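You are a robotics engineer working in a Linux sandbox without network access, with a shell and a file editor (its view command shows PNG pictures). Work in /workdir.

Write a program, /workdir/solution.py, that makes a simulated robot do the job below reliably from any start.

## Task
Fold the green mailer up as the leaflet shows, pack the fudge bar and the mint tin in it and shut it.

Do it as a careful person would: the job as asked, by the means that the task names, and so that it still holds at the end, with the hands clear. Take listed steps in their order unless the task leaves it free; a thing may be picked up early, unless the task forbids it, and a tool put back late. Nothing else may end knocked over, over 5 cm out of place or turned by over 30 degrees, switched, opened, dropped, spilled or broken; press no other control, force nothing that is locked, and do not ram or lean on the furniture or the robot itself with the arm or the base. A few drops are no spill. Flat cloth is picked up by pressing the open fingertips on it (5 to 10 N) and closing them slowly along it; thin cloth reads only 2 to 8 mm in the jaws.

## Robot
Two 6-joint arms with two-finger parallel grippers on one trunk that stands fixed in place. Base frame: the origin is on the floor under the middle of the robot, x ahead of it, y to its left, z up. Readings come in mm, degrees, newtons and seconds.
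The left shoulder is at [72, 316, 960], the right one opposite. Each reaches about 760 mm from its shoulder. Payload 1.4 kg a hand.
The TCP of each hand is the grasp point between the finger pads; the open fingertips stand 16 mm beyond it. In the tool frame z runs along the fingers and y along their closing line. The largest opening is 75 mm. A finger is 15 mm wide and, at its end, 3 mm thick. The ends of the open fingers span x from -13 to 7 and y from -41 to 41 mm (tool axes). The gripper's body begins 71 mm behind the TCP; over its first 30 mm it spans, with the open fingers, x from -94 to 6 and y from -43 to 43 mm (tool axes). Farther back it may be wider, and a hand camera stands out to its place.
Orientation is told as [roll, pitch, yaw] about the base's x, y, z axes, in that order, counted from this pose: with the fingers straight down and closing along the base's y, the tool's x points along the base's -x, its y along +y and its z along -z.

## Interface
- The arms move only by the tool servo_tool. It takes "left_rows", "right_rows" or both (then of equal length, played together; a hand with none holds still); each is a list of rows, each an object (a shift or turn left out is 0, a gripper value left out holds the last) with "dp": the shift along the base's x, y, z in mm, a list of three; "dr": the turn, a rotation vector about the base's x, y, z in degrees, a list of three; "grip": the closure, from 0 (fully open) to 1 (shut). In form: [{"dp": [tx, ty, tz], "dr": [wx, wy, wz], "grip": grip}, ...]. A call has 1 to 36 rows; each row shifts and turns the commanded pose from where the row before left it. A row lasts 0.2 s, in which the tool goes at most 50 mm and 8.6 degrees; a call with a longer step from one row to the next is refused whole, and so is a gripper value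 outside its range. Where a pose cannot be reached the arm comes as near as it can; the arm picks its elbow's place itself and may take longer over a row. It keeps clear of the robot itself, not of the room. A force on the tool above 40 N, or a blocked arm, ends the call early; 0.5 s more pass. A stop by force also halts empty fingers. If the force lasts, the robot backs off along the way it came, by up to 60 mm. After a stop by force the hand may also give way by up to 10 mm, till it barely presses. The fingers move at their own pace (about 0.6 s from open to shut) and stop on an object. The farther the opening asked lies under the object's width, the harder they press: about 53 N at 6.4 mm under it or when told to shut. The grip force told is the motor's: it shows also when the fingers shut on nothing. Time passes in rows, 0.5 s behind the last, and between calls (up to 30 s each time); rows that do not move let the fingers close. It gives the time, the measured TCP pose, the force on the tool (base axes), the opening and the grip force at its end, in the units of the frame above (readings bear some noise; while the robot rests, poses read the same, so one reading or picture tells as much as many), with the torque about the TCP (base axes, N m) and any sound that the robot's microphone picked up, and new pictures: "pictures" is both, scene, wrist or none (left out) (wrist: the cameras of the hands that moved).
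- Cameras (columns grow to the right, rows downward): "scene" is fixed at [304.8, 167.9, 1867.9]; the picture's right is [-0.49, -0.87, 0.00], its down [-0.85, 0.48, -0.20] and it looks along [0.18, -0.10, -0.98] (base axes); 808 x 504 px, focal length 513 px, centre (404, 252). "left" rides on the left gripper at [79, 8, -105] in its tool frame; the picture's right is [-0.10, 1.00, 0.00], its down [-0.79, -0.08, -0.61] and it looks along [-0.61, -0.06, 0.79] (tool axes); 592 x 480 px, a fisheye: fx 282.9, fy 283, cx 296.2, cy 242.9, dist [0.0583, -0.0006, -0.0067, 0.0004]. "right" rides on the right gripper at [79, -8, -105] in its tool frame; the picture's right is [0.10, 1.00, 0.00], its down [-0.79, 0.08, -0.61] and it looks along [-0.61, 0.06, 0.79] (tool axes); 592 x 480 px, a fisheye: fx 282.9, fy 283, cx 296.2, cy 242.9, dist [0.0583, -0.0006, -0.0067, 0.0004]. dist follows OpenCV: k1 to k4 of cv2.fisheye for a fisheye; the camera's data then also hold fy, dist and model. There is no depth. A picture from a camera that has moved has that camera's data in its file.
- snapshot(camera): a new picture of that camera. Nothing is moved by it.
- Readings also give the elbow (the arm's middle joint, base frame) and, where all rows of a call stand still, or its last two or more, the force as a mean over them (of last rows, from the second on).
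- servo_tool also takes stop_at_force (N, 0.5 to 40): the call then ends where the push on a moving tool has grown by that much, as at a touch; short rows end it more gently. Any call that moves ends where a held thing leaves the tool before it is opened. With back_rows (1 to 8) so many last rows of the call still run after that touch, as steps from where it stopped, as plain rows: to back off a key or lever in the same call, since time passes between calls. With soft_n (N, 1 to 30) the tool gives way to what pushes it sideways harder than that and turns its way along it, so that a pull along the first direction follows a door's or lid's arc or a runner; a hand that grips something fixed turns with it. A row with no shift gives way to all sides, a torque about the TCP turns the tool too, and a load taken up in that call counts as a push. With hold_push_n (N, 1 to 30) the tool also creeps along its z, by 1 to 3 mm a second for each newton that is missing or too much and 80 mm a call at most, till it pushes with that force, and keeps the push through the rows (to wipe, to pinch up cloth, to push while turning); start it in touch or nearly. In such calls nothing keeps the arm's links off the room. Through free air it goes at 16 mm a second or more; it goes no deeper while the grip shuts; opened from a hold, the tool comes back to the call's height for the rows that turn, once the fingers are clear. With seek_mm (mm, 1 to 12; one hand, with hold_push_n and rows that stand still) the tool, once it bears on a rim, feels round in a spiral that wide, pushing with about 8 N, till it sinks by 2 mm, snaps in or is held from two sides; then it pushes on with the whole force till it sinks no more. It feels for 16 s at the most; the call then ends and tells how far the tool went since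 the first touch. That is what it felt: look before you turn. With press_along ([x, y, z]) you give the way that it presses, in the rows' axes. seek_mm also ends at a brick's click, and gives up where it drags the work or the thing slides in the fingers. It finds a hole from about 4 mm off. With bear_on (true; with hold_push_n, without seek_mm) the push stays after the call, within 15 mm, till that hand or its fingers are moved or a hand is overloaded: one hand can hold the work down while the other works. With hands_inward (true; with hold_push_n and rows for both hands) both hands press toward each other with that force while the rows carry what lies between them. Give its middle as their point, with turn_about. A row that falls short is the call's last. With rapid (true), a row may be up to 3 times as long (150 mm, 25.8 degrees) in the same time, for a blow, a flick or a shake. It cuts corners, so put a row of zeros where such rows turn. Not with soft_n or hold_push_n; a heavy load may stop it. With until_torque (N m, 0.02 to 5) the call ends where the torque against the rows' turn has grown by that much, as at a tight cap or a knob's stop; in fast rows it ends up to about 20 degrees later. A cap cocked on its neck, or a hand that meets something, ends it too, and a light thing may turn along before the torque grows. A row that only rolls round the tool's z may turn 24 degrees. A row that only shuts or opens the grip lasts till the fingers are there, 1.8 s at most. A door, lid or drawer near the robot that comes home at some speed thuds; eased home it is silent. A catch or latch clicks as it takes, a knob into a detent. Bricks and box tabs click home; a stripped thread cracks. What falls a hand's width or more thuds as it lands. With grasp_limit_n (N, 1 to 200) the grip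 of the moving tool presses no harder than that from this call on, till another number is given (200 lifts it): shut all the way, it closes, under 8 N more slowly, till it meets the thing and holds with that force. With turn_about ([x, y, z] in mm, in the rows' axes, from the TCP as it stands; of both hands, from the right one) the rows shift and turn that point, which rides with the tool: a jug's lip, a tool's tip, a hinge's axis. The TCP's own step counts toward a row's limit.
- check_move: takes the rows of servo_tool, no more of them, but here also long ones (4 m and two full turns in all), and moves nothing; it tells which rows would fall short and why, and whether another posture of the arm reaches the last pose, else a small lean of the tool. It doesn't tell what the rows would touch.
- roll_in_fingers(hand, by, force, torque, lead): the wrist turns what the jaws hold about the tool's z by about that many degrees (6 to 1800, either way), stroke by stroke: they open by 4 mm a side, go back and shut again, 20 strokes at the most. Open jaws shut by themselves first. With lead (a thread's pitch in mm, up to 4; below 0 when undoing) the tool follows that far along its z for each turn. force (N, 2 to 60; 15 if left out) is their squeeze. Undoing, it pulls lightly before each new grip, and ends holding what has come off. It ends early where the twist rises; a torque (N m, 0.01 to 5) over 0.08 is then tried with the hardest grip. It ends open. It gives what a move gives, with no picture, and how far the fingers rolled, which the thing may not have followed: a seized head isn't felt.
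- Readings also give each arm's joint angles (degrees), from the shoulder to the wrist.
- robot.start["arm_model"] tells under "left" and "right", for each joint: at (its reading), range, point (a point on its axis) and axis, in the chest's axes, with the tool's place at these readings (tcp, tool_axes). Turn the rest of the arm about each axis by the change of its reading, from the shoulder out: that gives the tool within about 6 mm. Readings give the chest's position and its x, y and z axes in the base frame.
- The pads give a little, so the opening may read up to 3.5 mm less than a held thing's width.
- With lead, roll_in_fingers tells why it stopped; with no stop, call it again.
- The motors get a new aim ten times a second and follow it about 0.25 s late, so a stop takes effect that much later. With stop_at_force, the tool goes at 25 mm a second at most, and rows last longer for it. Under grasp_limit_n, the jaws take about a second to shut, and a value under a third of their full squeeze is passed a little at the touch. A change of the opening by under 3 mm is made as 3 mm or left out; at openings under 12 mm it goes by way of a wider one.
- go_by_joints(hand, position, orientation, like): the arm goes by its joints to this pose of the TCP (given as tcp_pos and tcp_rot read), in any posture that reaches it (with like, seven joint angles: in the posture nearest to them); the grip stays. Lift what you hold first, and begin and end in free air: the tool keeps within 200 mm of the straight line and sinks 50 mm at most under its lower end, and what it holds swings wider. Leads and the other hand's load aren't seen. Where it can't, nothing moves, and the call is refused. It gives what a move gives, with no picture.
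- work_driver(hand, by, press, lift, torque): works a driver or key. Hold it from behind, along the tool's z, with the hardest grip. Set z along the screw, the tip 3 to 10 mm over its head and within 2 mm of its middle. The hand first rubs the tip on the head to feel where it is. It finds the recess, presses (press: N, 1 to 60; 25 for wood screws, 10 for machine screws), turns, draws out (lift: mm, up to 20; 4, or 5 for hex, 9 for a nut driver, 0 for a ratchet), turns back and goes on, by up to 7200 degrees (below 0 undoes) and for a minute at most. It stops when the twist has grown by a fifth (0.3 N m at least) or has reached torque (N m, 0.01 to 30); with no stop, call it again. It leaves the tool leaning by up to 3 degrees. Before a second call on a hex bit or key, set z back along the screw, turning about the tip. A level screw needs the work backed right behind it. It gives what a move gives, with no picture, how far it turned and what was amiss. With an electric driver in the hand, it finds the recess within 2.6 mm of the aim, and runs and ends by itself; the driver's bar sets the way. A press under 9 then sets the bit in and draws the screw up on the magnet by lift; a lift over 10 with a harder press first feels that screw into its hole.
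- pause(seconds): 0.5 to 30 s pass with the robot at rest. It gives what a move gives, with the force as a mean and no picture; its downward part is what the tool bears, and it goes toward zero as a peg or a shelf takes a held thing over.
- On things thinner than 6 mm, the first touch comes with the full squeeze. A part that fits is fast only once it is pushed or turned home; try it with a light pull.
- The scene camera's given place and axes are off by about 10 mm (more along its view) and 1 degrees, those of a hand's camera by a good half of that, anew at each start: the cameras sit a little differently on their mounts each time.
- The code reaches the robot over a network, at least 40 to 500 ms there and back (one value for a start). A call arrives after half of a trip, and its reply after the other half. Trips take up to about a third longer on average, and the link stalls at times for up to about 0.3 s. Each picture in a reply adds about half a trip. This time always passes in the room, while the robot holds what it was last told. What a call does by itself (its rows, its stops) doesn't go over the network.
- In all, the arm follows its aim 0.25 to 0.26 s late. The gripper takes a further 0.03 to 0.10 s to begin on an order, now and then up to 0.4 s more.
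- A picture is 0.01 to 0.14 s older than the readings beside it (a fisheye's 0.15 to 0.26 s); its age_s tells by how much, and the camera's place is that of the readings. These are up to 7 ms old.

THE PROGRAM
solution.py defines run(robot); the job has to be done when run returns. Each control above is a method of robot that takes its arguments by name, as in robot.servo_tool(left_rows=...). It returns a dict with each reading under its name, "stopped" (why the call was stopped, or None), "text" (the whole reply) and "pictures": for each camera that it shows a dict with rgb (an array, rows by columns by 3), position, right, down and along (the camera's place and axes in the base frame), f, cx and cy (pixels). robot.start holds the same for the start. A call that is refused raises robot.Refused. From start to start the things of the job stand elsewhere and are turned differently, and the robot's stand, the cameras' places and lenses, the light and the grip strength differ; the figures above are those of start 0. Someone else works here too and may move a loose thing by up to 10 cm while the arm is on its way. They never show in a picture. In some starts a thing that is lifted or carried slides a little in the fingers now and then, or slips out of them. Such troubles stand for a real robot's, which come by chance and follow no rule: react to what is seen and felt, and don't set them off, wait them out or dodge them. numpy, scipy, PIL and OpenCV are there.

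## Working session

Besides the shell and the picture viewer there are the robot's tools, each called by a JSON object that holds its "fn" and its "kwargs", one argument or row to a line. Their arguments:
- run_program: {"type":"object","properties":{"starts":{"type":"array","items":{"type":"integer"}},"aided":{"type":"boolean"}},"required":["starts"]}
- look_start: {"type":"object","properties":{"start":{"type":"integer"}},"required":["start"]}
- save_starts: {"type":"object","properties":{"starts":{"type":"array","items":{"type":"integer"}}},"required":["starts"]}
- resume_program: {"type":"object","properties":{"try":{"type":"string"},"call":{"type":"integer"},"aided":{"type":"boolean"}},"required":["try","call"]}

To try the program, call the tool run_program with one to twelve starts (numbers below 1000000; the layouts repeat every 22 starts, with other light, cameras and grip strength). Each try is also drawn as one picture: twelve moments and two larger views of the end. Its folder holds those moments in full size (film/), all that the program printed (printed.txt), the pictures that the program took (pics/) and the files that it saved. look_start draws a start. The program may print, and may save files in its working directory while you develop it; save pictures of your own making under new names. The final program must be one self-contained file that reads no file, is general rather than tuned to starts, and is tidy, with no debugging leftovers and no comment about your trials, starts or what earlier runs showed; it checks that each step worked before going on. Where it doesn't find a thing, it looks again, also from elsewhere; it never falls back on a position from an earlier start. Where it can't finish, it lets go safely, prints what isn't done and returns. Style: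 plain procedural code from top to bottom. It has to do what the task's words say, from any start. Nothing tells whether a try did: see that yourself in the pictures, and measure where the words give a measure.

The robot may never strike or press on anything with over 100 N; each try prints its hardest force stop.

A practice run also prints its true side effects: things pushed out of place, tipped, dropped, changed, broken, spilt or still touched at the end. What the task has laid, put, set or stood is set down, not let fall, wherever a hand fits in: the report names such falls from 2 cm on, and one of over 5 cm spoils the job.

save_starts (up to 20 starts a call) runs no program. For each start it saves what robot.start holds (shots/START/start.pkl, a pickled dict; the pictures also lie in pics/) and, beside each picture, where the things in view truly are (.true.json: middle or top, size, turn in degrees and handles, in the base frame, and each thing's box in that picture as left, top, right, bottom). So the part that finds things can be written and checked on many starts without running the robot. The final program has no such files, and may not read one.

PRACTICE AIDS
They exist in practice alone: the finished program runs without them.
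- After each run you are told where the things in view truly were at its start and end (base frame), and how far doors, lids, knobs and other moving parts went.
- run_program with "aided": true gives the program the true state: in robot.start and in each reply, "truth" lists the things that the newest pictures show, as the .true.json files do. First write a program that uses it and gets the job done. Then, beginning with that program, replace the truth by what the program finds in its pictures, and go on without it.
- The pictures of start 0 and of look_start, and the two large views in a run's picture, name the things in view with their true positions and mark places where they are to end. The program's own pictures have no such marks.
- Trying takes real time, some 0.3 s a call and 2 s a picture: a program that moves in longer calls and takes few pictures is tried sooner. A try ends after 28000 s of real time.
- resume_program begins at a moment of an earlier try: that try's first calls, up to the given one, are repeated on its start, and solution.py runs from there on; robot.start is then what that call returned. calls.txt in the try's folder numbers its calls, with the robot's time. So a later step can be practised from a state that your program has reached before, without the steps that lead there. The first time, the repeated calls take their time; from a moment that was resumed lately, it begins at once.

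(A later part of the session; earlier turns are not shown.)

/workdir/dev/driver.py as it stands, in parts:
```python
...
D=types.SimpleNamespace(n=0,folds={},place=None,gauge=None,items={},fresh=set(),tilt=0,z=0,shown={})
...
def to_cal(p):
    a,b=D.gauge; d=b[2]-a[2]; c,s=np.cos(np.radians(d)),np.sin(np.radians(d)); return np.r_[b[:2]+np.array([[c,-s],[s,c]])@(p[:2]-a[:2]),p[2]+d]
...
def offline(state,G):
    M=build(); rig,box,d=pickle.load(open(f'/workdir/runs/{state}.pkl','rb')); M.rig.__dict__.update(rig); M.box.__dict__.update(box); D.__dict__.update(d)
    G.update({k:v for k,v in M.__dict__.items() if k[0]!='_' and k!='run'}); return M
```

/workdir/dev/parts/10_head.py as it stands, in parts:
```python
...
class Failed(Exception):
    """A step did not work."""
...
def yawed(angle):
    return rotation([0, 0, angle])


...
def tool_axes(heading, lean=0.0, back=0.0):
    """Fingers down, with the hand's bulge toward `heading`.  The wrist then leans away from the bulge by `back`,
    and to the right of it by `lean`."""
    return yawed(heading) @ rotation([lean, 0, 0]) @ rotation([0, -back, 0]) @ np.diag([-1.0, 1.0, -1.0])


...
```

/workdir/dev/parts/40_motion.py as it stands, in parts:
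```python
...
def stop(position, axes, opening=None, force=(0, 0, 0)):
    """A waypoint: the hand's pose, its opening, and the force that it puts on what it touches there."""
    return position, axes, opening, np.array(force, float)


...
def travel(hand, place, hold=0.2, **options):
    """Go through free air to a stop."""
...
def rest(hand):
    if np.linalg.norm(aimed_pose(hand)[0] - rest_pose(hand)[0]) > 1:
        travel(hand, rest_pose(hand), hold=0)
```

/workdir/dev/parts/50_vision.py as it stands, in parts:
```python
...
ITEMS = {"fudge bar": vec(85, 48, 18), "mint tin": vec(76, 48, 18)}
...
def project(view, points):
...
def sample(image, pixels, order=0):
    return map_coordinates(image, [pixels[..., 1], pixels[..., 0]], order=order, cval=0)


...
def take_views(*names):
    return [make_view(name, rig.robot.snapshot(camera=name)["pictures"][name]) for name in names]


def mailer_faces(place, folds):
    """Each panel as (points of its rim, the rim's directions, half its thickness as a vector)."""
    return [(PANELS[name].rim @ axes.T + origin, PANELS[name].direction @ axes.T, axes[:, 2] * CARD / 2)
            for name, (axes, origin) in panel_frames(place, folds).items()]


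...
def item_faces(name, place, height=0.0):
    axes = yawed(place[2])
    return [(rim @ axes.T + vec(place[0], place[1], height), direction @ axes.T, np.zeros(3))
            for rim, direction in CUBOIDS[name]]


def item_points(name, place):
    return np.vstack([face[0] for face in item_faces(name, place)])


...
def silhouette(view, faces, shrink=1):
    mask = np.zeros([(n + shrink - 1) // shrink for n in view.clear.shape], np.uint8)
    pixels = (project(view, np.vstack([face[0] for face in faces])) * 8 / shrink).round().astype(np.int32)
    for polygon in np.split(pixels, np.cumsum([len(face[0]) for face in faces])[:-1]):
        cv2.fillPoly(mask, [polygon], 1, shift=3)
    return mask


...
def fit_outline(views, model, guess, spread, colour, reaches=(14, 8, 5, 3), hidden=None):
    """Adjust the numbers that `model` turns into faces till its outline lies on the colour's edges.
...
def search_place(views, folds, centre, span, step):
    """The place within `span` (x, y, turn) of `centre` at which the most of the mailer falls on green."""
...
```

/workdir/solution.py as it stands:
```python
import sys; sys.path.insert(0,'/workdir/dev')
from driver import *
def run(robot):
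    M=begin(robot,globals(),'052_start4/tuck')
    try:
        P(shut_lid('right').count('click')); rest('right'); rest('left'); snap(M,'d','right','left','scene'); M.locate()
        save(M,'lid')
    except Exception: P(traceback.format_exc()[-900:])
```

View /tmp/a.png

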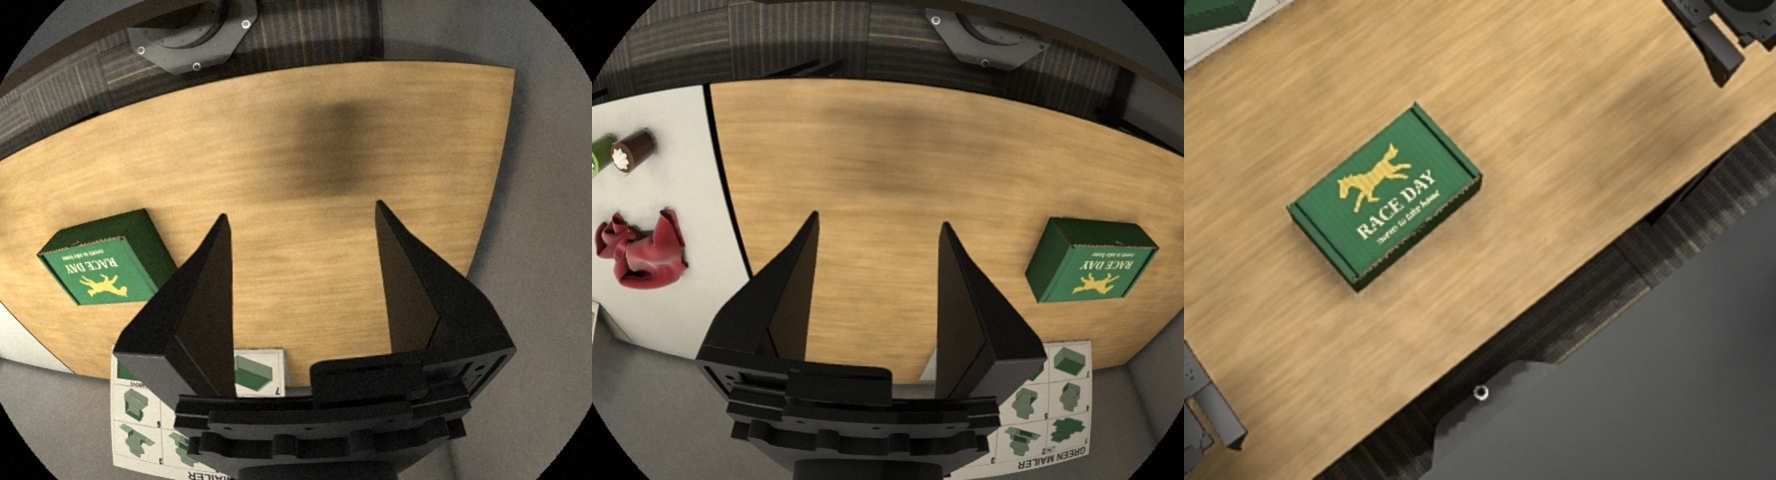

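```bash
cd /workdir && cat dev/parts/50_vision.py dev/parts/55_calib.py dev/parts/65_slide.py
```

```text
# ---------------------------------------------------------------- seeing

ITEMS = {"fudge bar": vec(85, 48, 18), "mint tin": vec(76, 48, 18)}
FINGER_POINTS = np.array([[6.0, -39.0, -1.6], [6.0, 39.0, -1.6]])


def given_camera(picture):
    axes = squared_up(np.c_[picture["right"], picture["down"], picture["along"]])
    return np.array(picture["position"]) - vec(0, 0, TABLE_HEIGHT), axes


def hand_camera(hand, joints):
    arm = rig.arms[hand]
    position, axes = true_pose(arm, joints)
    return position + axes @ arm.camera[0], axes @ arm.camera[1]


def project(view, points):
    lens = view.lens
    local = (points - view.camera[0]) @ view.camera[1]
    radius = np.hypot(local[..., 0], local[..., 1]) + 1e-9
    angle = np.arctan2(radius, local[..., 2])
    if "dist" in lens:
        spread = angle * np.polyval([*lens["dist"][::-1], 1], np.minimum(angle, 1.5) ** 2)
    else:
        spread = np.tan(np.minimum(angle, 1.4))
    focal = vec(lens["f"], lens.get("fy", lens["f"]))
    return local[..., :2] * (spread / radius)[..., None] * focal + vec(lens["cx"] - 0.5, lens["cy"] - 0.5)


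def sample(image, pixels, order=0):
    return map_coordinates(image, [pixels[..., 1], pixels[..., 0]], order=order, cval=0)


def make_view(name, picture):
    """A picture with its camera's pose, a score for each colour (over 1 where it is that colour),
    and the pixels that no arm hides."""
    view = SimpleNamespace(name=name, lens={k: v for k, v in picture.items() if k != "rgb"},
                           joints={hand: joints_now(hand) for hand in HANDS})
    view.camera = rig.scene_camera if name == "scene" else hand_camera(name, view.joints[name])
    red, green, blue = cv2.split(cv2.GaussianBlur(picture["rgb"].astype(np.float32), (0, 0), 0.7))
    total = red + green + blue + 25
    warmth, redness = (red - blue) / total, (red - green) / total
    like_wood = (warmth > 0.1) & (redness > 0.02) & (redness < 0.17) & (total > 200)
    wood_warmth, wood_total = (np.median(m[like_wood]) if like_wood.sum() > 500 else usual
                               for m, usual in ((warmth, 0.18), (total, 450)))
    mailer = np.minimum((2 * green - red - blue) / total / 0.11, 1.2 - redness / 0.05)
    view.colour = {
        "mailer": mailer,
        "table": np.minimum((warmth - wood_warmth + 0.18) / 0.1, np.minimum(2 - mailer, 2 - redness / 0.22)),
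        "fudge bar": redness / 0.25,
        "mint tin": np.minimum((wood_warmth - warmth) / 0.08, np.minimum(2 - mailer, total / wood_total / 0.55)),
    }
    view.brightness = total / wood_total

    view.clear = np.ones(total.shape, np.uint8)
    if name != "scene":
        view.clear[:] = 0
        cv2.circle(view.clear, (round(picture["cx"]), round(picture["cy"])), 305, 1, -1)
        view.clear[385:] = 0
    for hand, arm in rig.arms.items():
        balls = arm_balls(hand, view.joints[hand] + arm.offsets, width_now(hand)) + arm.shift
        distances = np.linalg.norm(balls - view.camera[0], axis=1)
        ahead = (balls - view.camera[0]) @ view.camera[1][:, 2] > 0.3 * distances
        for pixel, radius, distance, shows in zip(project(view, balls), arm.radii, distances, ahead):
            if shows and distance > 62 and not (hand == name and radius > 16):
                size = picture["f"] * (radius + (0 if hand == name else 6)) / distance
                cv2.circle(view.clear, tuple(pixel.round().astype(int).tolist()), int(size) + 2, 0, -1)
    return view


def take_views(*names):
    return [make_view(name, rig.robot.snapshot(camera=name)["pictures"][name]) for name in names]


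def mailer_faces(place, folds):
    """Each panel as (points of its rim, the rim's directions, half its thickness as a vector)."""
    return [(PANELS[name].rim @ axes.T + origin, PANELS[name].direction @ axes.T, axes[:, 2] * CARD / 2)
            for name, (axes, origin) in panel_frames(place, folds).items()]


def make_cuboid(size):
    square = np.array([[-1, -1], [1, -1], [1, 1], [-1, 1]])
    return [along_outline(np.insert(square, axis, side, axis=1) * (size - vec(1, 1, 1)) / 2 + vec(0, 0, size[2] / 2), 6.0)
            for axis in range(3) for side in (-1, 1)]


CUBOIDS = {name: make_cuboid(size) for name, size in ITEMS.items()}


def item_faces(name, place, height=0.0):
    axes = yawed(place[2])
    return [(rim @ axes.T + vec(place[0], place[1], height), direction @ axes.T, np.zeros(3))
            for rim, direction in CUBOIDS[name]]


def item_points(name, place):
    return np.vstack([face[0] for face in item_faces(name, place)])


def near_rims(view, faces):
    return np.vstack([rim + half * np.sign((view.camera[0] - rim[0]) @ half) for rim, _, half in faces])


def silhouette(view, faces, shrink=1):
    mask = np.zeros([(n + shrink - 1) // shrink for n in view.clear.shape], np.uint8)
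    pixels = (project(view, np.vstack([face[0] for face in faces])) * 8 / shrink).round().astype(np.int32)
    for polygon in np.split(pixels, np.cumsum([len(face[0]) for face in faces])[:-1]):
        cv2.fillPoly(mask, [polygon], 1, shift=3)
    return mask


def find_edges(view, faces, colour, reach, hidden=None):
    """Match the model's outline with the edge of a colour.  Gives the rim points' numbers, the pixels found,
    the outward directions there, and how many points should have shown."""
    points = near_rims(view, faces)
    pixels = project(view, points)
    along = project(view, points + np.vstack([face[1] for face in faces])) - pixels
    lengths = np.linalg.norm(along, axis=1)
    normals = np.c_[along[:, 1], -along[:, 0]] / (lengths[:, None] + 1e-9)
    mask = silhouette(view, faces)
    sides = [sum(sample(mask, pixels + s * d * normals) for d in (3, 5)) for s in (1, -1)]
    normals *= np.where(sides[0] > sides[1], -1, 1)[:, None]
    clear = view.clear if hidden is None else view.clear & ~hidden
    shows = (np.abs(sides[0].astype(int) - sides[1]) == 2) & (lengths > 0.12)
    shows &= (sample(clear, pixels + 4 * normals) > 0) & (sample(clear, pixels - 4 * normals) > 0)
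    numbers = np.flatnonzero(shows)

    steps = np.arange(-reach - 3, reach + 3.01, 0.5)
    probes = pixels[numbers, None] + steps[:, None] * normals[numbers, None]
    score, free = sample(view.colour[colour], probes, 1), sample(clear, probes) > 0
    k = np.arange(6, len(steps) - 6)
    crossing = (score[:, k] >= 1) & (score[:, k + 1] < 1) & (score[:, k - 4] > 1.1) & (score[:, k + 6] < 0.9)
    cost = np.where(crossing & free[:, k + 6], np.abs(steps[k]), np.inf)
    rows = np.flatnonzero(np.isfinite(cost.min(axis=1)))
    best = k[cost[rows].argmin(axis=1)]
    offsets = steps[best] + 0.5 * (score[rows, best] - 1) / (score[rows, best] - score[rows, best + 1])
    found = numbers[rows]
    return found, pixels[found] + offsets[:, None] * normals[found], normals[found], len(numbers)


def edge_errors(view, faces, match):
    numbers, pixels, normals, _ = match
    return ((project(view, near_rims(view, faces)[numbers]) - pixels) * normals).sum(axis=1)


def fit_outline(views, model, guess, spread, colour, reaches=(14, 8, 5, 3), hidden=None):
    """Adjust the numbers that `model` turns into faces till its outline lies on the colour's edges.
    Gives the numbers, and the share of the outline that was found where it should be."""
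    values = np.array(guess, float)
    for reach in reaches:
        faces = model(values)
        matches = [find_edges(view, faces, colour, reach, hidden and hidden[view.name]) for view in views]

        def misfit(trial):
            faces = model(trial)
            errors = [edge_errors(view, faces, match) for view, match in zip(views, matches)]
            return np.concatenate(errors + [(trial - guess) / spread])

        result = least_squares(misfit, values, loss="cauchy", f_scale=reach / 3, x_scale=spread, max_nfev=12)
        values = result.x
    return values, (np.abs(result.fun[:-len(values)]) < 2.5).sum() / max(20, sum(match[3] for match in matches))


def greenness(view):
    """1 where a view shows the mailer's colour, -1 where it shows something else, 0 where it shows nothing."""
    return np.where(view.colour["mailer"] > 1, 1, -1).astype(np.float32) * view.clear


def search_place(views, folds, centre, span, step):
    """The place within `span` (x, y, turn) of `centre` at which the most of the mailer falls on green."""
    points = np.vstack([mailer_points((0, 0, 0), folds)[::9], mailer_points((0, 0, 0), folds, "rim")[::9]])
    grid = np.mgrid[-span[0]:span[0] + 1:step, -span[1]:span[1] + 1:step, 0:1].reshape(3, -1).T + vec(*centre[:2], 0)
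    maps = [cv2.GaussianBlur(greenness(view), (0, 0), 3) for view in views]
    best = (-np.inf, None)
    for turn in centre[2] + np.arange(-span[2], span[2] + 1, step / 2):
        placed = grid[:, None] + points @ yawed(turn).T
        scores = sum(sample(image, project(view, placed)).mean(axis=1) for view, image in zip(views, maps))
        if scores.max() > best[0]:
            best = scores.max(), vec(*grid[scores.argmax(), :2], wrap(turn))
    return best[1]


# ---------------------------------------------------------------- learning where the hands truly are

def fit_camera(view, faces):
    """Move a view's camera till the mailer's outline fits."""
    for reach in (24, 16, 10, 6, 4, 3):
        match = find_edges(view, faces, "mailer", reach)
        position, axes = view.camera

        def misfit(change):
            view.camera = position + change[:3], rotation(change[3:]) @ axes
            return np.r_[edge_errors(view, faces, match), change * reach * vec(1, 1, 1, 5, 5, 5) / 100]

        errors = misfit(least_squares(misfit, np.zeros(6), loss="cauchy", f_scale=reach / 4, max_nfev=15).x)
    return match if (np.abs(errors[:-6]) < 2).sum() > max(60, 0.6 * match[3]) else None


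def find_fingertips(views):
    """The pixels of the open fingers' ends: the tops of what is dark in all of a hand's views."""
    backdrop = np.mean([view.brightness for view in views], axis=0)
    tips = []
    for left in (185, 320):
        window = cv2.resize(backdrop[165:265, left:left + 100], None, fx=4, fy=4, interpolation=cv2.INTER_CUBIC)
        dark = window < 0.5 * (np.percentile(window, 3) + np.percentile(window[:120], 20))
        _, labels, stats, _ = cv2.connectedComponentsWithStats(dark.astype(np.uint8))
        rows, columns = np.nonzero(labels == 1 + stats[1:, cv2.CC_STAT_AREA].argmax())
        top = rows < rows.min() + 8
        tips.append((vec(columns[top].mean(), rows[top].mean()) - 1.5) / 4 + (left, 165))
    if not 130 < np.linalg.norm(tips[0] - tips[1]) < 190:
        raise Failed("the fingertips don't show in the hand's camera")
    return np.array(tips)


def adjust_arms(views):
    """Fit the arms' joint offsets, their shifts, the cameras' mounts and the blank's place to views of the flat blank."""
    flat = dict.fromkeys(PANELS, 0.0)
    faces = mailer_faces(box.place, flat)
    matches = []
    for view in views:
        seen_at = search_place([view], flat, box.place, (60, 60, 15), 10)
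        turn = yawed(box.place[2] - seen_at[2])
        view.camera = vec(*box.place[:2], 0) + turn @ (view.camera[0] - vec(*seen_at[:2], 0)), turn @ view.camera[1]
        matches.append(fit_camera(view, faces))
    views, matches = [v for v, m in zip(views, matches) if m], [m for m in matches if m]
    if min(sum(view.name == hand for view in views) for hand in HANDS) < 4:
        raise Failed("the hands' cameras don't see enough of the mailer")
    tips = {hand: find_fingertips([view for view in views if view.name == hand]) for hand in HANDS}
    lenses = {view.name: view.lens for view in views}
    place = box.place.copy()
    spread = np.r_[np.tile(np.repeat([0.7, 3, 12, 10, 0.7, 1.5], 3), 2), 30, 30, 5]

    def misfit(change):
        errors = [change / spread]
        for hand, own in zip(HANDS, (change[:18], change[18:36])):
            arm = rig.arms[hand]
            arm.offsets, arm.shift, arm.tip_shift = own[:6], own[6:9], own[15:]
            arm.camera = arm.mount[0] + own[9:12], arm.mount[1] @ rotation(own[12:15])
            in_tool = SimpleNamespace(lens=lenses[hand], camera=arm.camera)
            errors.append(2 * (project(in_tool, FINGER_POINTS) - tips[hand]).ravel())
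        box.place = place + change[36:]
        faces = mailer_faces(box.place, flat)
        for view, match in zip(views, matches):
            view.camera = hand_camera(view.name, view.joints[view.name])
            errors.append(0.3 * edge_errors(view, faces, match))
        return np.concatenate(errors)

    change = least_squares(misfit, np.zeros(39), x_scale=spread, max_nfev=8).x
    change = least_squares(misfit, change, x_scale=spread, loss="soft_l1", max_nfev=10).x
    if np.median(np.abs(misfit(change)[47:])) > 0.3 * 1.6:
        raise Failed("the hands' pictures don't agree with each other")
    return views


def lookout_poses(hand, count):
    """Poses, as unlike each other as can be, from which the hand's camera looks at the flat blank."""
    arm, obstacles, target = rig.arms[hand], obstacle_points(), on_box(0, 50, 0)
    options = []
    for heading in range(-75, 76, 25):
        for lean in (-15, 10, 30, 50):
            for back in (-20, 0, 20):
                axes = tool_axes(heading, SIDE[hand] * lean, back)
                sight = axes @ arm.mount[1] @ unit(vec(0, -0.25, 1))
                for distance in (260, 330, 400):
                    position = target - distance * sight - axes @ arm.mount[0]
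                    joints = posture(hand, (position, axes)) if sight[2] < -0.5 and position[2] > 70 else None
                    if joints is not None and min(room_clearance(hand, joints, OPEN, obstacles) - 25,
                                                  self_clearance(hand, joints, OPEN)) > 15:
                        options.append((joints, (position, axes)))
                        break
    chosen = []
    while options and len(chosen) < count:
        taken = [arm.aim] + [joints for joints, _ in chosen]
        novelty = [min(np.linalg.norm((joints - other) * vec(1, 1, 1, 1, 1, 0.5)) for other in taken) for joints, _ in options]
        chosen.append(options.pop(int(np.argmax(novelty))))
    return [pose for _, pose in sorted(chosen, key=lambda option: option[0][5])]


def get_ready(robot):
    rig.robot, rig.reply = robot, robot.start
    rig.arms = {hand: load_arm(hand) for hand in HANDS}
    for hand, arm in rig.arms.items():
        (position, axes), camera = true_pose(arm, arm.zero), given_camera(robot.start["pictures"][hand])
        arm.mount = arm.camera = (camera[0] - position) @ axes, axes.T @ camera[1]
    rig.scene_camera = given_camera(robot.start["pictures"]["scene"])
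    rig.items = {}
    rig.fixtures = np.mgrid[620:621, -450:451:25, 20:321:25].reshape(3, -1).T.astype(float)
    box.folds = dict.fromkeys(PANELS, 0.0)
    box.place = vec(400, 0, 0)


def calibrate():
    """Find the flat blank, and use it as a target for both hands' cameras."""
    for hand in HANDS:
        rest(hand)
    box.place = search_place(take_views("scene", *HANDS), box.folds, vec(420, 50, 0), (220, 380, 180), 20)
    views = []
    for hand in HANDS:
        for pose in lookout_poses(hand, 8):
            travel(hand, stop(*pose, OPEN), hold=0.4)
            views += take_views(hand)
        rest(hand)
    views = adjust_arms(views)
    scene, = take_views("scene")
    if fit_camera(scene, mailer_faces(box.place, box.folds)):
        rig.scene_camera = scene.camera
    return views




# ---------------------------------------------------------------- laying the blank out

MIDDLE = vec(0, 55, 0)
PRESS_POINTS = [(s * u, v) for s in (-1, 1) for u, v in
                ((190, 0), (125, 0), (110, -88), (110, 88), (55, -88), (45, 250), (95, 185), (40, 175), (0, 0))]


def placed(place, points):
    return points @ yawed(place[2]).T + vec(place[0], place[1], 0)


def way_between(start, goal, steps):
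    """Places on the way from start to goal at which the mailer keeps off the leaflet."""
    rim = mailer_points((0, 0, 0), box.folds, "rim")
    places = []
    for share in np.linspace(0, 1, steps + 1):
        yaw = start[2] + share * wrap(goal[2] - start[2])
        middle = (1 - share) * placed(start, MIDDLE) + share * placed(goal, MIDDLE)
        place = vec(*(middle - yawed(yaw) @ MIDDLE)[:2], yaw)
        place[0] -= max(0, placed(place, rim)[:, 0].max() - rig.table.far + 20) * min(1, 5 * share)
        places.append(place)
    return places


def plan_stroke(way, force):
    """Two fingertips' stops that press on the flat blank, as far apart as can be, and take it along the way."""
    options = {hand: [] for hand in HANDS}
    for u, v in PRESS_POINTS:
        path = np.array([placed(place, vec(u, v, CARD)) for place in way])
        for hand in HANDS:
            axes = tool_axes(0, SIDE[hand] * 20)
            if path[:, 0].min() > rig.table.near + 15:
                stops = hold_stops(path[0], axes, force)
                stops += [stop(stops[1][0] + b - path[0], axes, 0, 0.6 * force * unit(b - a + 1e-6) - vec(0, 0, force))
                          for a, b in zip(path, path[1:])]
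                track, room = planned(hand, stops[:3] + stops[4::4] + stops[-1:])
                if room > 8:
                    options[hand].append((path[0], stops, track))
    pairs = [(left, right) for left in options["left"] for right in options["right"]]
    for left, right in sorted(pairs, key=lambda pair: -np.linalg.norm(pair[0][0] - pair[1][0])):
        if left[0][1] > right[0][1] + 60 and all(
                self_clearance("left", left[2][i * (len(left[2]) - 1) // 4][0], 0, right[2][i * (len(right[2]) - 1) // 4][0]) > 12
                for i in range(5)):
            return {"left": left[1], "right": right[1]}
    return None


def move_both(stops, speed=80, turn=32, hold=0.0):
    tracks = {hand: straight_track(hand, stops[hand], speed, turn) for hand in stops}
    if None in tracks.values():
        raise Failed("a hand can't reach its path")
    count = max(len(track) for track in tracks.values())
    return play({hand: [track[(i + 1) * len(track) // count - 1 if i >= count // len(track) else 0] for i in range(count)]
                 + track[-1:] * round(hold / 0.2) for hand, track in tracks.items()})


def slide_blank(goal, force=6, speed=90):
    """Slide and turn the flat blank to a place, stroke by stroke, under two fingertips."""
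    for _ in range(10):
        turn, distance = abs(wrap(goal[2] - box.place[2])), np.linalg.norm(placed(goal, MIDDLE) - placed(box.place, MIDDLE))
        if turn < 6 and distance < 22:
            return
        beyond = box.place + 1.25 * vec(*(goal - box.place)[:2], wrap(goal[2] - box.place[2]))
        way = way_between(box.place, beyond, int(turn / 3.5 + distance / 12) + 2)
        for count in (14, 10, 7, 4):
            stops = plan_stroke(way[:count + 1], force)
            if stops:
                break
        else:
            raise Failed("the hands can't reach the blank")
        for hand in HANDS:
            if self_clearance(hand, posture(hand, stops[hand][0]), 0) < 12:
                rest(OTHER[hand])
            travel(hand, stops[hand][0], hold=0)
        move_both({hand: stops[hand][1:3] for hand in HANDS}, 60)
        move_both({hand: stops[hand][3:] for hand in HANDS}, speed)
        move_both({hand: [stop(*pose_now(hand)), stop(pose_now(hand)[0] + vec(0, 0, 40), stops[hand][0][1])] for hand in HANDS}, 150)
        locate()
    raise Failed("the blank doesn't follow the fingers")
```

```bash
cd /workdir && python3 - <<'E'
import cv2,json,numpy as np
T=[]
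for n in range(20):
    tr={t['name']:t for t in json.load(open(f'shots/{n}/pics/000_scene.true.json'))['things']}
    al={}
    for c in('left','right','scene'):
        for t in json.load(open(f'shots/{n}/pics/000_{c}.true.json'))['things']: al.setdefault(t['name'],(c,t))
    print(n,*['%s %s %.0f'%(k[:5],np.round(al[k][1]['centre'][:2]).astype(int).tolist(),al[k][1]['yaw']) if k in al else k[:5]+' ?' for k in('green mailer','fudge bar','mint tin')])
    if n<12:
      col=[]
      for k in('fudge bar','mint tin'):
        if k not in al: col.append(np.zeros((130,130,3),np.uint8)); continue
        c,t=al[k]; im=cv2.copyMakeBorder(cv2.imread(f'shots/{n}/pics/000_{c}.png'),70,70,70,70,0); b=t['box']; x,y=int(b[0]+b[2])//2+70,int(b[1]+b[3])//2+70
        col.append(cv2.resize(im[y-55:y+55,x-55:x+55],(130,130)))
      T.append(np.vstack(col))
cv2.imwrite('/tmp/a.png',np.hstack(T))
E
ls -la --time-style=full-iso runs | awk '{print $7,$9}' | tail -42 | cut -c1-8,19- | tr '\n' ' '
```

```text
0 green [486, 256] -158 fudge [556, 480] -37 mint  [545, -157] 26
1 green [363, 119] -176 fudge [277, 330] 164 mint  [360, -280] -88
2 green [416, 110] -80 fudge [475, 385] 67 mint  [527, -181] 31
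3 green [312, 98] -96 fudge [442, 396] -150 mint  [320, -225] -97
4 green [424, 114] 94 fudge [496, 361] 72 mint  [425, -365] 31
13:46:08 015_start19 13:54:32 016_start19 13:56:39 017_start12 13:57:58 018_start10 16:01:31 019_start10 16:01:29 019_start12 16:14:59 020_start14 16:14:51 020_start3 16:15:13 020_start4 16:19:53 021_start4 16:21:06 022_start4 16:25:39 023_start4 16:26:59 024_start4 16:28:35 025_start4 16:31:01 026_start4 16:32:59 027_start4 16:34:41 028_start4 21:10:28 029_start4 21:14:27 030_start4 21:21:56 031_start4 21:25:17 032_start4 21:26:38 033_start4 21:28:06 034_start4 21:45:36 035_start4 21:49:21 036_start4 22:00:55 037_start4 22:03:43 038_start4 22:06:54 039_start4 22:12:14 040_start4 22:16:52 041_start4 22:21:31 042_start4 22:26:14 043_start4 22:31:47 044_start4 22:50:34 045_start4 22:53:37 046_start4 23:00:16 047_start4 23:04:59 048_start4 00:33:11 049_start4 00:39:14 050_start4 00:47:53 051_start4 01:07:12 052_start4 01:11:00 053_start4 Traceback (most recent call last):
  File "<stdin>", line 14, in <module>
cv2.error: OpenCV(4.12.0) /io/opencv/modules/imgproc/src/resize.cpp:4208: error: (-215:Assertion failed) !ssize.empty() in function 'resize'
```

View /tmp/a.png

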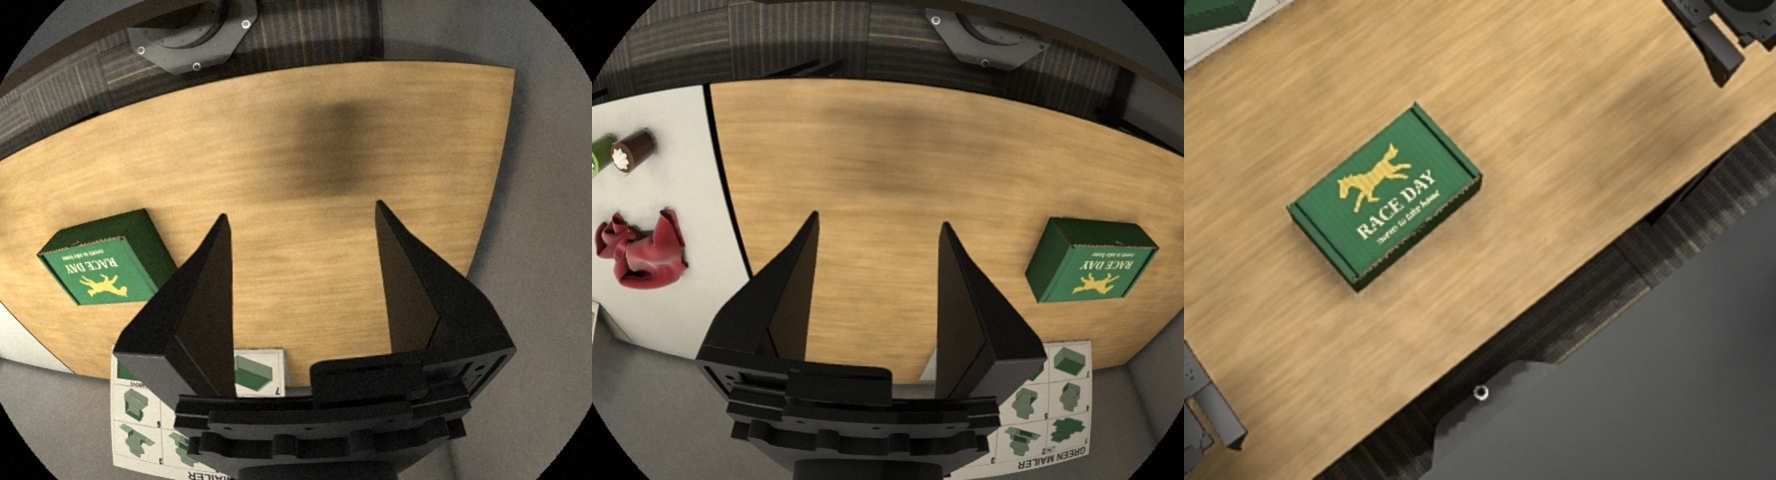

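```bash
cd /workdir && python3 - <<'E'
import cv2,json,numpy as np
T=[]
for n in range(20):
    al={}
    for c in('scene','left','right'):
        for t in json.load(open(f'shots/{n}/pics/000_{c}.true.json'))['things']: al.setdefault(t['name'],(c,t))
    if n>4: print(n,*['%s %s %.0f'%(k[:5],np.round(al[k][1]['centre'][:2]).astype(int).tolist(),al[k][1]['yaw']) if k in al else k[:5]+' ?' for k in('green mailer','fudge bar','mint tin')])
    if n<12:
      col=[]
      for k in('fudge bar','mint tin'):
        if k not in al: col.append(np.zeros((130,130,3),np.uint8)); continue
        c,t=al[k]; im=cv2.imread(f'shots/{n}/pics/000_{c}.png'); b=t['box']
        col.append(cv2.resize(cv2.getRectSubPix(im,(80,80),((b[0]+b[2])/2,(b[1]+b[3])/2)),(130,130),interpolation=cv2.INTER_CUBIC))
      T.append(np.vstack(col))
cv2.imwrite('/tmp/a.png',np.hstack(T))
E
```

```text
Traceback (most recent call last):
  File "<stdin>", line 12, in <module>
KeyError: 'box'
```

View /tmp/a.png

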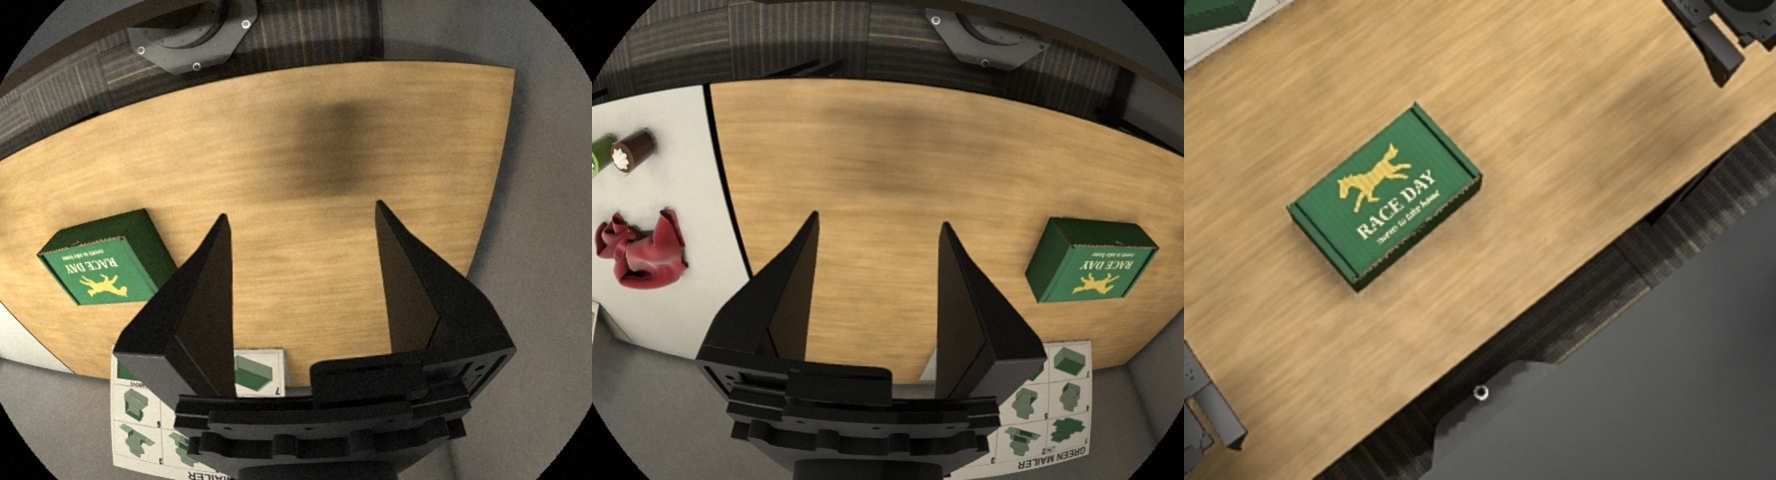

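```bash
cd /workdir && rm /tmp/a.png; python3 - <<'E'
import cv2,json,numpy as np
T=[]
for n in range(20):
    al={}
    for c in('scene','left','right'):
        for t in json.load(open(f'shots/{n}/pics/000_{c}.true.json'))['things']:
            if t['name'] not in al or not al[t['name']][1].get('box'): al[t['name']]=(c,t)
    if n>4: print(n,*['%s %s %.0f'%(k[:5],np.round(al[k][1]['centre'][:2]).astype(int).tolist(),al[k][1]['yaw']) if k in al else k[:5]+' ?' for k in('green mailer','fudge bar','mint tin')])
    if n<12:
      col=[]
      for k in('fudge bar','mint tin'):
        if k not in al or not al[k][1].get('box'): col.append(np.zeros((120,120,3),np.uint8)); continue
        c,t=al[k]; im=cv2.imread(f'shots/{n}/pics/000_{c}.png'); b=t['box']
        col.append(cv2.resize(cv2.getRectSubPix(im,(70,70),((b[0]+b[2])/2,(b[1]+b[3])/2)),(120,120),interpolation=cv2.INTER_CUBIC))
      T.append(np.vstack(col))
print(cv2.imwrite('/tmp/a.png',np.hstack(T)))
E
```

```text
5 green [343, -16] -84 fudge [443, 392] 143 mint  [378, -335] -107
6 green [447, 123] -145 fudge [330, 312] -75 mint  [332, -123] 11
7 green [488, -33] -56 fudge [431, 329] -3 mint  [452, -339] 124
8 green [483, -111] -1 fudge [448, 249] -77 mint  [318, -384] -94
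9 green [367, 81] -103 fudge [523, 551] 43 mint  [565, -138] 36
10 green [370, 43] -87 fudge [411, 405] 73 mint  [389, -255] -39
11 green [420, -54] -97 fudge [311, 246] 164 mint  [428, -488] -123
12 green [454, 126] -92 fudge [542, 503] -158 mint  [392, -195] -7
13 green [401, 46] -73 fudge [503, 413] 114 mint  [412, -285] 178
14 green [328, -155] -65 fudge [308, 233] 3 mint  [522, -315] 23
15 green [419, 20] -61 fudge [399, 317] 122 mint  [565, -313] 69
16 green [505, -84] 6 fudge [380, 235] -153 mint  [563, -403] -148
17 green [447, 124] -66 fudge [381, 483] 41 mint  [389, -149] 63
18 green [416, 43] -22 fudge [490, 452] 18 mint  [320, -186] -49
19 green [354, -18] -86 fudge [378, 290] 132 mint  [559, -205] 85
True
```

View /tmp/a.png

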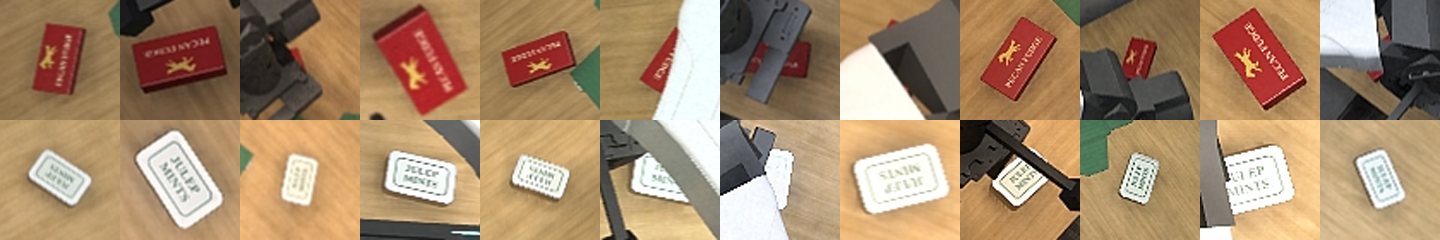

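```bash
cd /workdir && cp -r dev/parts /tmp/parts_053 && cat > dev/parts/58_locate.py <<'E'
# ---------------------------------------------------------------- finding the mailer and the items again

def overlap(views, maps, faces):
    return sum((silhouette(view, faces, 2) * image).sum() for view, image in zip(views, maps))


def fit_mailer(views, names, span):
    """The mailer's place, its folds with the named ones measured, and the share of its outline that fits."""
    folds, maps = dict(box.folds), [greenness(view)[::2, ::2] for view in views]
    place = search_place(views, folds, box.place, span, span[0] // 6)
    place = fit_outline(views, lambda values: mailer_faces(values, folds), place, vec(10, 10, 4), "mailer", (12, 7))[0]
    for name in names + names[:-1][::-1]:
        angles = box.folds[name] + np.arange(-144, 110, 6)
        angles = angles[(angles > (-50 if "ear" in name else -6)) & (angles < 125)]
        folds[name] = max(angles, key=lambda angle: overlap(views, maps, mailer_faces(place, {**folds, name: angle}))
                          - 0.5 * abs(angle - box.folds[name]))
    values, share = fit_outline(views, lambda values: mailer_faces(values[:3], {**folds, **dict(zip(names, values[3:]))}),
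                                np.r_[place, [folds[name] for name in names]], np.r_[10, 10, 4, [3] * len(names)],
                                "mailer", (7, 4, 3))
    return values[:3], {**folds, **dict(zip(names, values[3:]))}, share


def looks():
    """Ever more views of the table: first with the hands at rest, then from other places."""
    for hand in HANDS:
        rest(hand)
    views = take_views("scene", *HANDS)
    yield views
    for x, y, heading in ((330, 440, 25), (340, 170, -20)):
        for hand in HANDS:
            travel(hand, stop(vec(x, -y * SIDE[hand], 215), tool_axes(-heading * SIDE[hand], 0, 12), 0), hold=0.4)
            views = views + take_views(hand)
            rest(hand)
        yield views


def locate(*names):
    """Bring the mailer's place and the named folds up to date."""
    for views in looks():
        for span in ((30, 30, 10), (132, 132, 44)):
            place, folds, share = fit_mailer(views, list(names), span)
            if share > 0.55:
                box.place, box.folds = place, folds
                return
    raise Failed("the mailer doesn't look as it should")


def in_mailer(place):
    return box.folds["left outer"] > 60 and (np.abs((place - box.place) @ yawed(box.place[2]))[:2] < (85, 55)).all()


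def fit_item(name, views):
    """An item's place on the table or in the mailer, or None if the views don't show it."""
    table, (length, width, height) = rig.table, ITEMS[name]
    xs, ys = np.arange(table.near - 20, table.far, 4), np.arange(table.right - 20, table.left + 21, 4)
    grid = np.stack([*np.meshgrid(xs, ys, indexing="ij"), np.full((len(xs), len(ys)), height - 3)], axis=-1)
    shown, seen = np.zeros((2, len(xs), len(ys)), np.float32)
    for view in views:
        pixels, sight = project(view, grid), grid - view.camera[0]
        weight = sample(view.clear, pixels) * (sight[..., 2] / np.linalg.norm(sight, axis=-1)) ** 2
        shown += weight * sample(closed(view.colour[name] > 1, 5), pixels)
        seen += weight
    best = (0.55, None)
    for turn in range(-90, 90, 10):
        local = np.abs(np.mgrid[-68:69:4, -68:69:4].transpose(1, 2, 0) @ yawed(turn)[:2, :2])
        beyond = (local - vec(length, width) / 2).max(axis=2)
        inside, around = ([cv2.filter2D(image, -1, part / part.sum()) for image in (shown, seen)]
                          for part in (beyond < 0, (beyond > 8) & (beyond < 20)))
        scores = inside[0] / (inside[1] + 0.05) - 2 * around[0] / (around[1] + 0.01)
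        if scores.max() > best[0]:
            best = scores.max(), vec(*grid.reshape(-1, 3)[scores.argmax(), :2], turn)
    if best[1] is None:
        return None
    floor = CARD if in_mailer(best[1]) else 0
    place, share = fit_outline(views, lambda values: item_faces(name, values, floor), best[1], vec(8, 8, 8), name, (8, 5, 3))
    return place if share > 0.4 else None


def locate_items(*names):
    missing = list(names)
    for views in looks():
        for name in list(missing):
            place = fit_item(name, views)
            if place is not None:
                rig.items[name] = place
                missing.remove(name)
        if not missing:
            return
    raise Failed(f"the {missing[0]} is nowhere to be seen")


E
python3 - <<'E'
f='/workdir/dev/parts/50_vision.py'; s=open(f).read()
a=s.index('def greenness'); b=s.index('def search_place')
s=s[:a]+'''def closed(mask, size):
    return cv2.morphologyEx(mask.astype(np.uint8), cv2.MORPH_CLOSE, cv2.getStructuringElement(cv2.MORPH_ELLIPSE, (size, size)))


def greenness(view):
    """1 where a view shows the mailer's colour, -1 where it shows something else, 0 where it shows nothing or an item."""
    item = (view.colour["fudge bar"] > 1) | (view.colour["mint tin"] > 1)
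    return np.where(closed(view.colour["mailer"] > 1, 7), 1, np.where(item, 0, -1)).astype(np.float32) * view.clear


'''+s[b:]
open(f,'w').write(s)
E
cat > /tmp/v.py <<'E'
import sys,json; sys.path.insert(0,'/workdir/dev')
from driver import *
for r,n in(('020_start4',4),('020_start3',3),('020_start14',14)):
    M=offline(r+'/cal',globals()); V=pickle.load(open(f'/workdir/runs/{r}/views.pkl','rb'))
    print(r,rig.table,[v.name[0] for v in V],list(V[0].colour))
    for name in ITEMS:
        t=time.time(); p=fit_item(name,V); print(name,p,to_cal(D.items[name]) if name in D.items else None,'%.1fs'%(time.time()-t))
    t=time.time(); p,f,s=fit_mailer([V[0],V[5],V[-1]],['front','back'],(30,30,10)); print(p-box.place,f['front'],f['back'],s,time.time()-t)
E
python3 /tmp/v.py
```

```text
020_start4 namespace(near=np.float64(245.0), far=np.int64(730), right=np.int64(-525), left=np.int64(605)) ['l', 'l', 'l', 'l', 'l', 'l', 'l', 'r', 'r', 'r', 'r', 'r', 'r', 'r', 'r'] ['mailer', 'table', 'fudge bar', 'mint tin']
fudge bar [498.7 371.9  72.5] [496.  370.6  73.3] 0.3s
mint tin None [ 440.8 -356.8   32.3] 0.2s
[1.4 0.5 0.1] -1.3178029251917178 0.1584621705848214 0.8849407783417935 0.19609761238098145
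020_start3 namespace(near=np.float64(190.0), far=np.int64(610), right=np.int64(-440), left=np.int64(695)) ['l', 'l', 'l', 'l', 'l', 'l', 'l', 'l', 'r', 'r', 'r', 'r', 'r', 'r', 'r', 'r'] ['mailer', 'table', 'fudge bar', 'mint tin']
fudge bar [445.1 400.5  30.7] [ 445.9  396.  -150.4] 0.2s
mint tin [ 321.  -241.4   82.9] [ 319.3 -224.1  -97.4] 0.3s
[ 0.6 -0.3 -0.1] 0.6577952768729242 -0.28820211900748866 0.9050086355785838 0.21538281440734863
020_start14 namespace(near=np.float64(190.0), far=np.int64(660), right=np.int64(-590), left=np.int64(535)) ['l', 'l', 'l', 'l', 'l', 'l', 'l', 'l', 'r', 'r', 'r', 'r', 'r', 'r', 'r'] ['mailer', 'table', 'fudge bar', 'mint tin']
fudge bar None [316.  233.7   2.7] 0.2s
mint tin [ 530.  -315.6   24.6] [ 527.5 -315.2   22.7] 0.4s
[ 1.  -0.4 -0. ] 0.69514413718511 -0.23795485875346206 0.9197207678883071 0.27220773696899414
```

```bash
cd /workdir && cat > /tmp/v.py <<'E'
import sys,json; sys.path.insert(0,'/workdir/dev')
from driver import *
rows=[]
for r,name in(('020_start4','mint tin'),('020_start3','mint tin'),('020_start14','fudge bar')):
    M=offline(r+'/cal',globals()); V=pickle.load(open(f'/workdir/runs/{r}/views.pkl','rb')); p=to_cal(D.items[name]); T=[]
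    for v in V:
        c=project(v,vec(p[0],p[1],9))
        if not(20<c[0]<570 and 20<c[1]<385) or not sample(v.clear,c[None])[0]: continue
        im=np.dstack([np.clip(v.brightness*150,0,255),np.clip(v.brightness*150,0,255),np.clip(v.brightness*150,0,255)]).astype(np.uint8); m=v.colour[name]>1; im[m]=im[m]*0.6+(0,100,0); im[v.clear==0]//=2
        o=(c-45).round().astype(int); t=cv2.resize(cv2.copyMakeBorder(im,50,50,50,50,0)[o[1]+50:o[1]+140,o[0]+50:o[0]+140],(180,180),interpolation=cv2.INTER_NEAREST)
        for q in project(v,item_points(name,p)): cv2.circle(t,tuple(((q-o+.5)*2).astype(int).tolist()),0,(0,0,255))
        T.append(t)
    print(r,len(T)); rows.append(np.hstack((T+[np.zeros((180,180,3),np.uint8)]*7)[:7]))
print(cv2.imwrite('/tmp/a.png',np.vstack(rows)))
E
python3 /tmp/v.py
```

```text
020_start4 2
020_start3 5
020_start14 2
True
```

View /tmp/a.png

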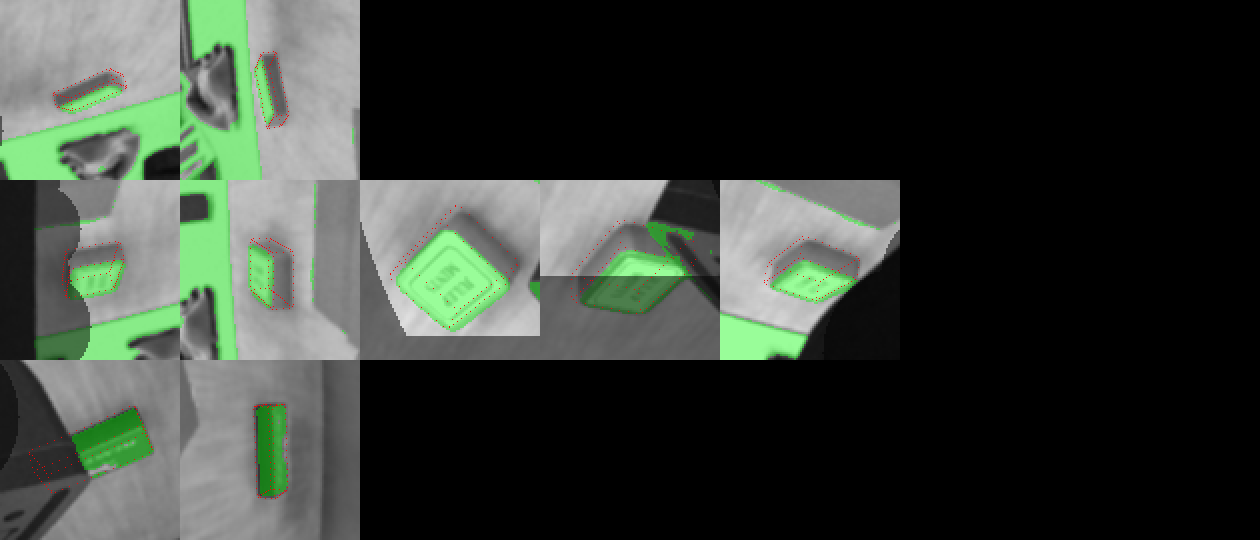

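```bash
cd /workdir && ls runs/053_start4 runs/053_start4/pics; tail -4 runs/053_start4/calls.txt | cut -c1-150; cat runs/053_start4/pics/*_left.json | head -c 600; echo; df -h . | tail -1; sed -n '/^def run/,$p' runs/040_start4/solution.py; sed -n '/^def run/,$p' runs/048_start4/solution.py;  sed -n '/^def run/,$p' runs/041_start4/solution.py; sed -n '/^def run/,$p' runs/020_start4/solution.py
```

```text
runs/053_start4:
calls.txt
d_left.png
d_right.png
d_scene.png
film
film.png
lid.pkl
log.txt
pics
printed.txt
program.py
solution.py

runs/053_start4/pics:
358_right.json
358_right.png
359_left.json
359_left.png
360_scene.json
360_scene.png
293 746.7 s servo_tool
294 747.2 s snapshot
295 748.1 s snapshot
296 748.9 s snapshot
{"position": [212.4, 329.1, 1051.4], "right": [0.094, 0.9956, 0.0014], "down": [0.7985, -0.0762, 0.5972], "along": [0.5946, -0.0551, -0.8021], "f": 282.9, "cx": 296.2, "cy": 242.9, "fy": 283.0, "dist": [0.0583, -0.0006, -0.0067, 0.0004], "model": "fisheye", "age_s": 0.188}
/dev/vda        252G  2.6G   79G   4% /
def run(robot):
    M=begin(robot,globals(),'029_start4/under')
    try:
        h,o='left','right'
        at=across(h,25,-FLOOR_V,-1)
        work(h,[pushing(at,a,47,6) for a in(25,50)],100,hold=.6); work(h,[at(80,25,50,0),at(80,70,50,0)],100); let_up(o,50)
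        M.locate(); fold_back_wall(); M.locate(); save(M,'back'); fold_front_wall(); M.locate(); turn_box(vec(410,0,-90)); M.locate(); save(M,'B')
        grip_front_wall('right'); fold_ear('left','back'); fold_ear('left','front'); rest('left'); release_front_wall('right'); rest('right'); M.locate(); save(M,'lears')
        grip_front_wall('left'); fold_ear('right','front'); fold_ear('right','back'); stand_back_wall('right'); save(M,'ears')
        roll_side_wall('right'); save(M,'side')
    except Exception: P(traceback.format_exc()[-600:])
    snap(M,'end','scene','right')
def run(robot):
    M=begin(robot,globals(),'043_start4/ears')
    try:
        roll_side_wall('right'); P(seat_tabs('right'))
        rest('right'); release_front_wall('left'); rest('left'); M.locate(); save(M,'side')
        grip_front_wall('right'); roll_side_wall('left'); P(seat_tabs('left'))
        rest('left'); release_front_wall('right'); rest('right'); M.locate(); save(M,'sides')
        P(D.folds)
    except Exception: P(traceback.format_exc()[-600:])
    snap(M,'end','scene','left','right')
def run(robot):
    M=begin(robot,globals(),'040_start4/B')
    try:
        grip_front_wall('right'); fold_ear('left','back'); fold_ear('left','front'); rest('left'); release_front_wall('right'); rest('right'); M.locate(); save(M,'lears')
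        grip_front_wall('left'); fold_ear('right','front'); fold_ear('right','back'); stand_back_wall('right'); save(M,'ears')
        roll_side_wall('right'); save(M,'side')
    except Exception: P(traceback.format_exc()[-600:])
    snap(M,'end','scene','right')
def run(robot):
    M=begin(robot,globals())
    yaw=0 if abs(box.place[2])<90 else 180; goal=vec(rig.table.near+170,-60 if yaw==0 else 60,yaw)
    try: slide_blank(goal)
    except Failed as e: P('fail',e)
    for h in HANDS: rest(h)
    snap(M,'end','scene'); locate(); save(M,'slid')
```

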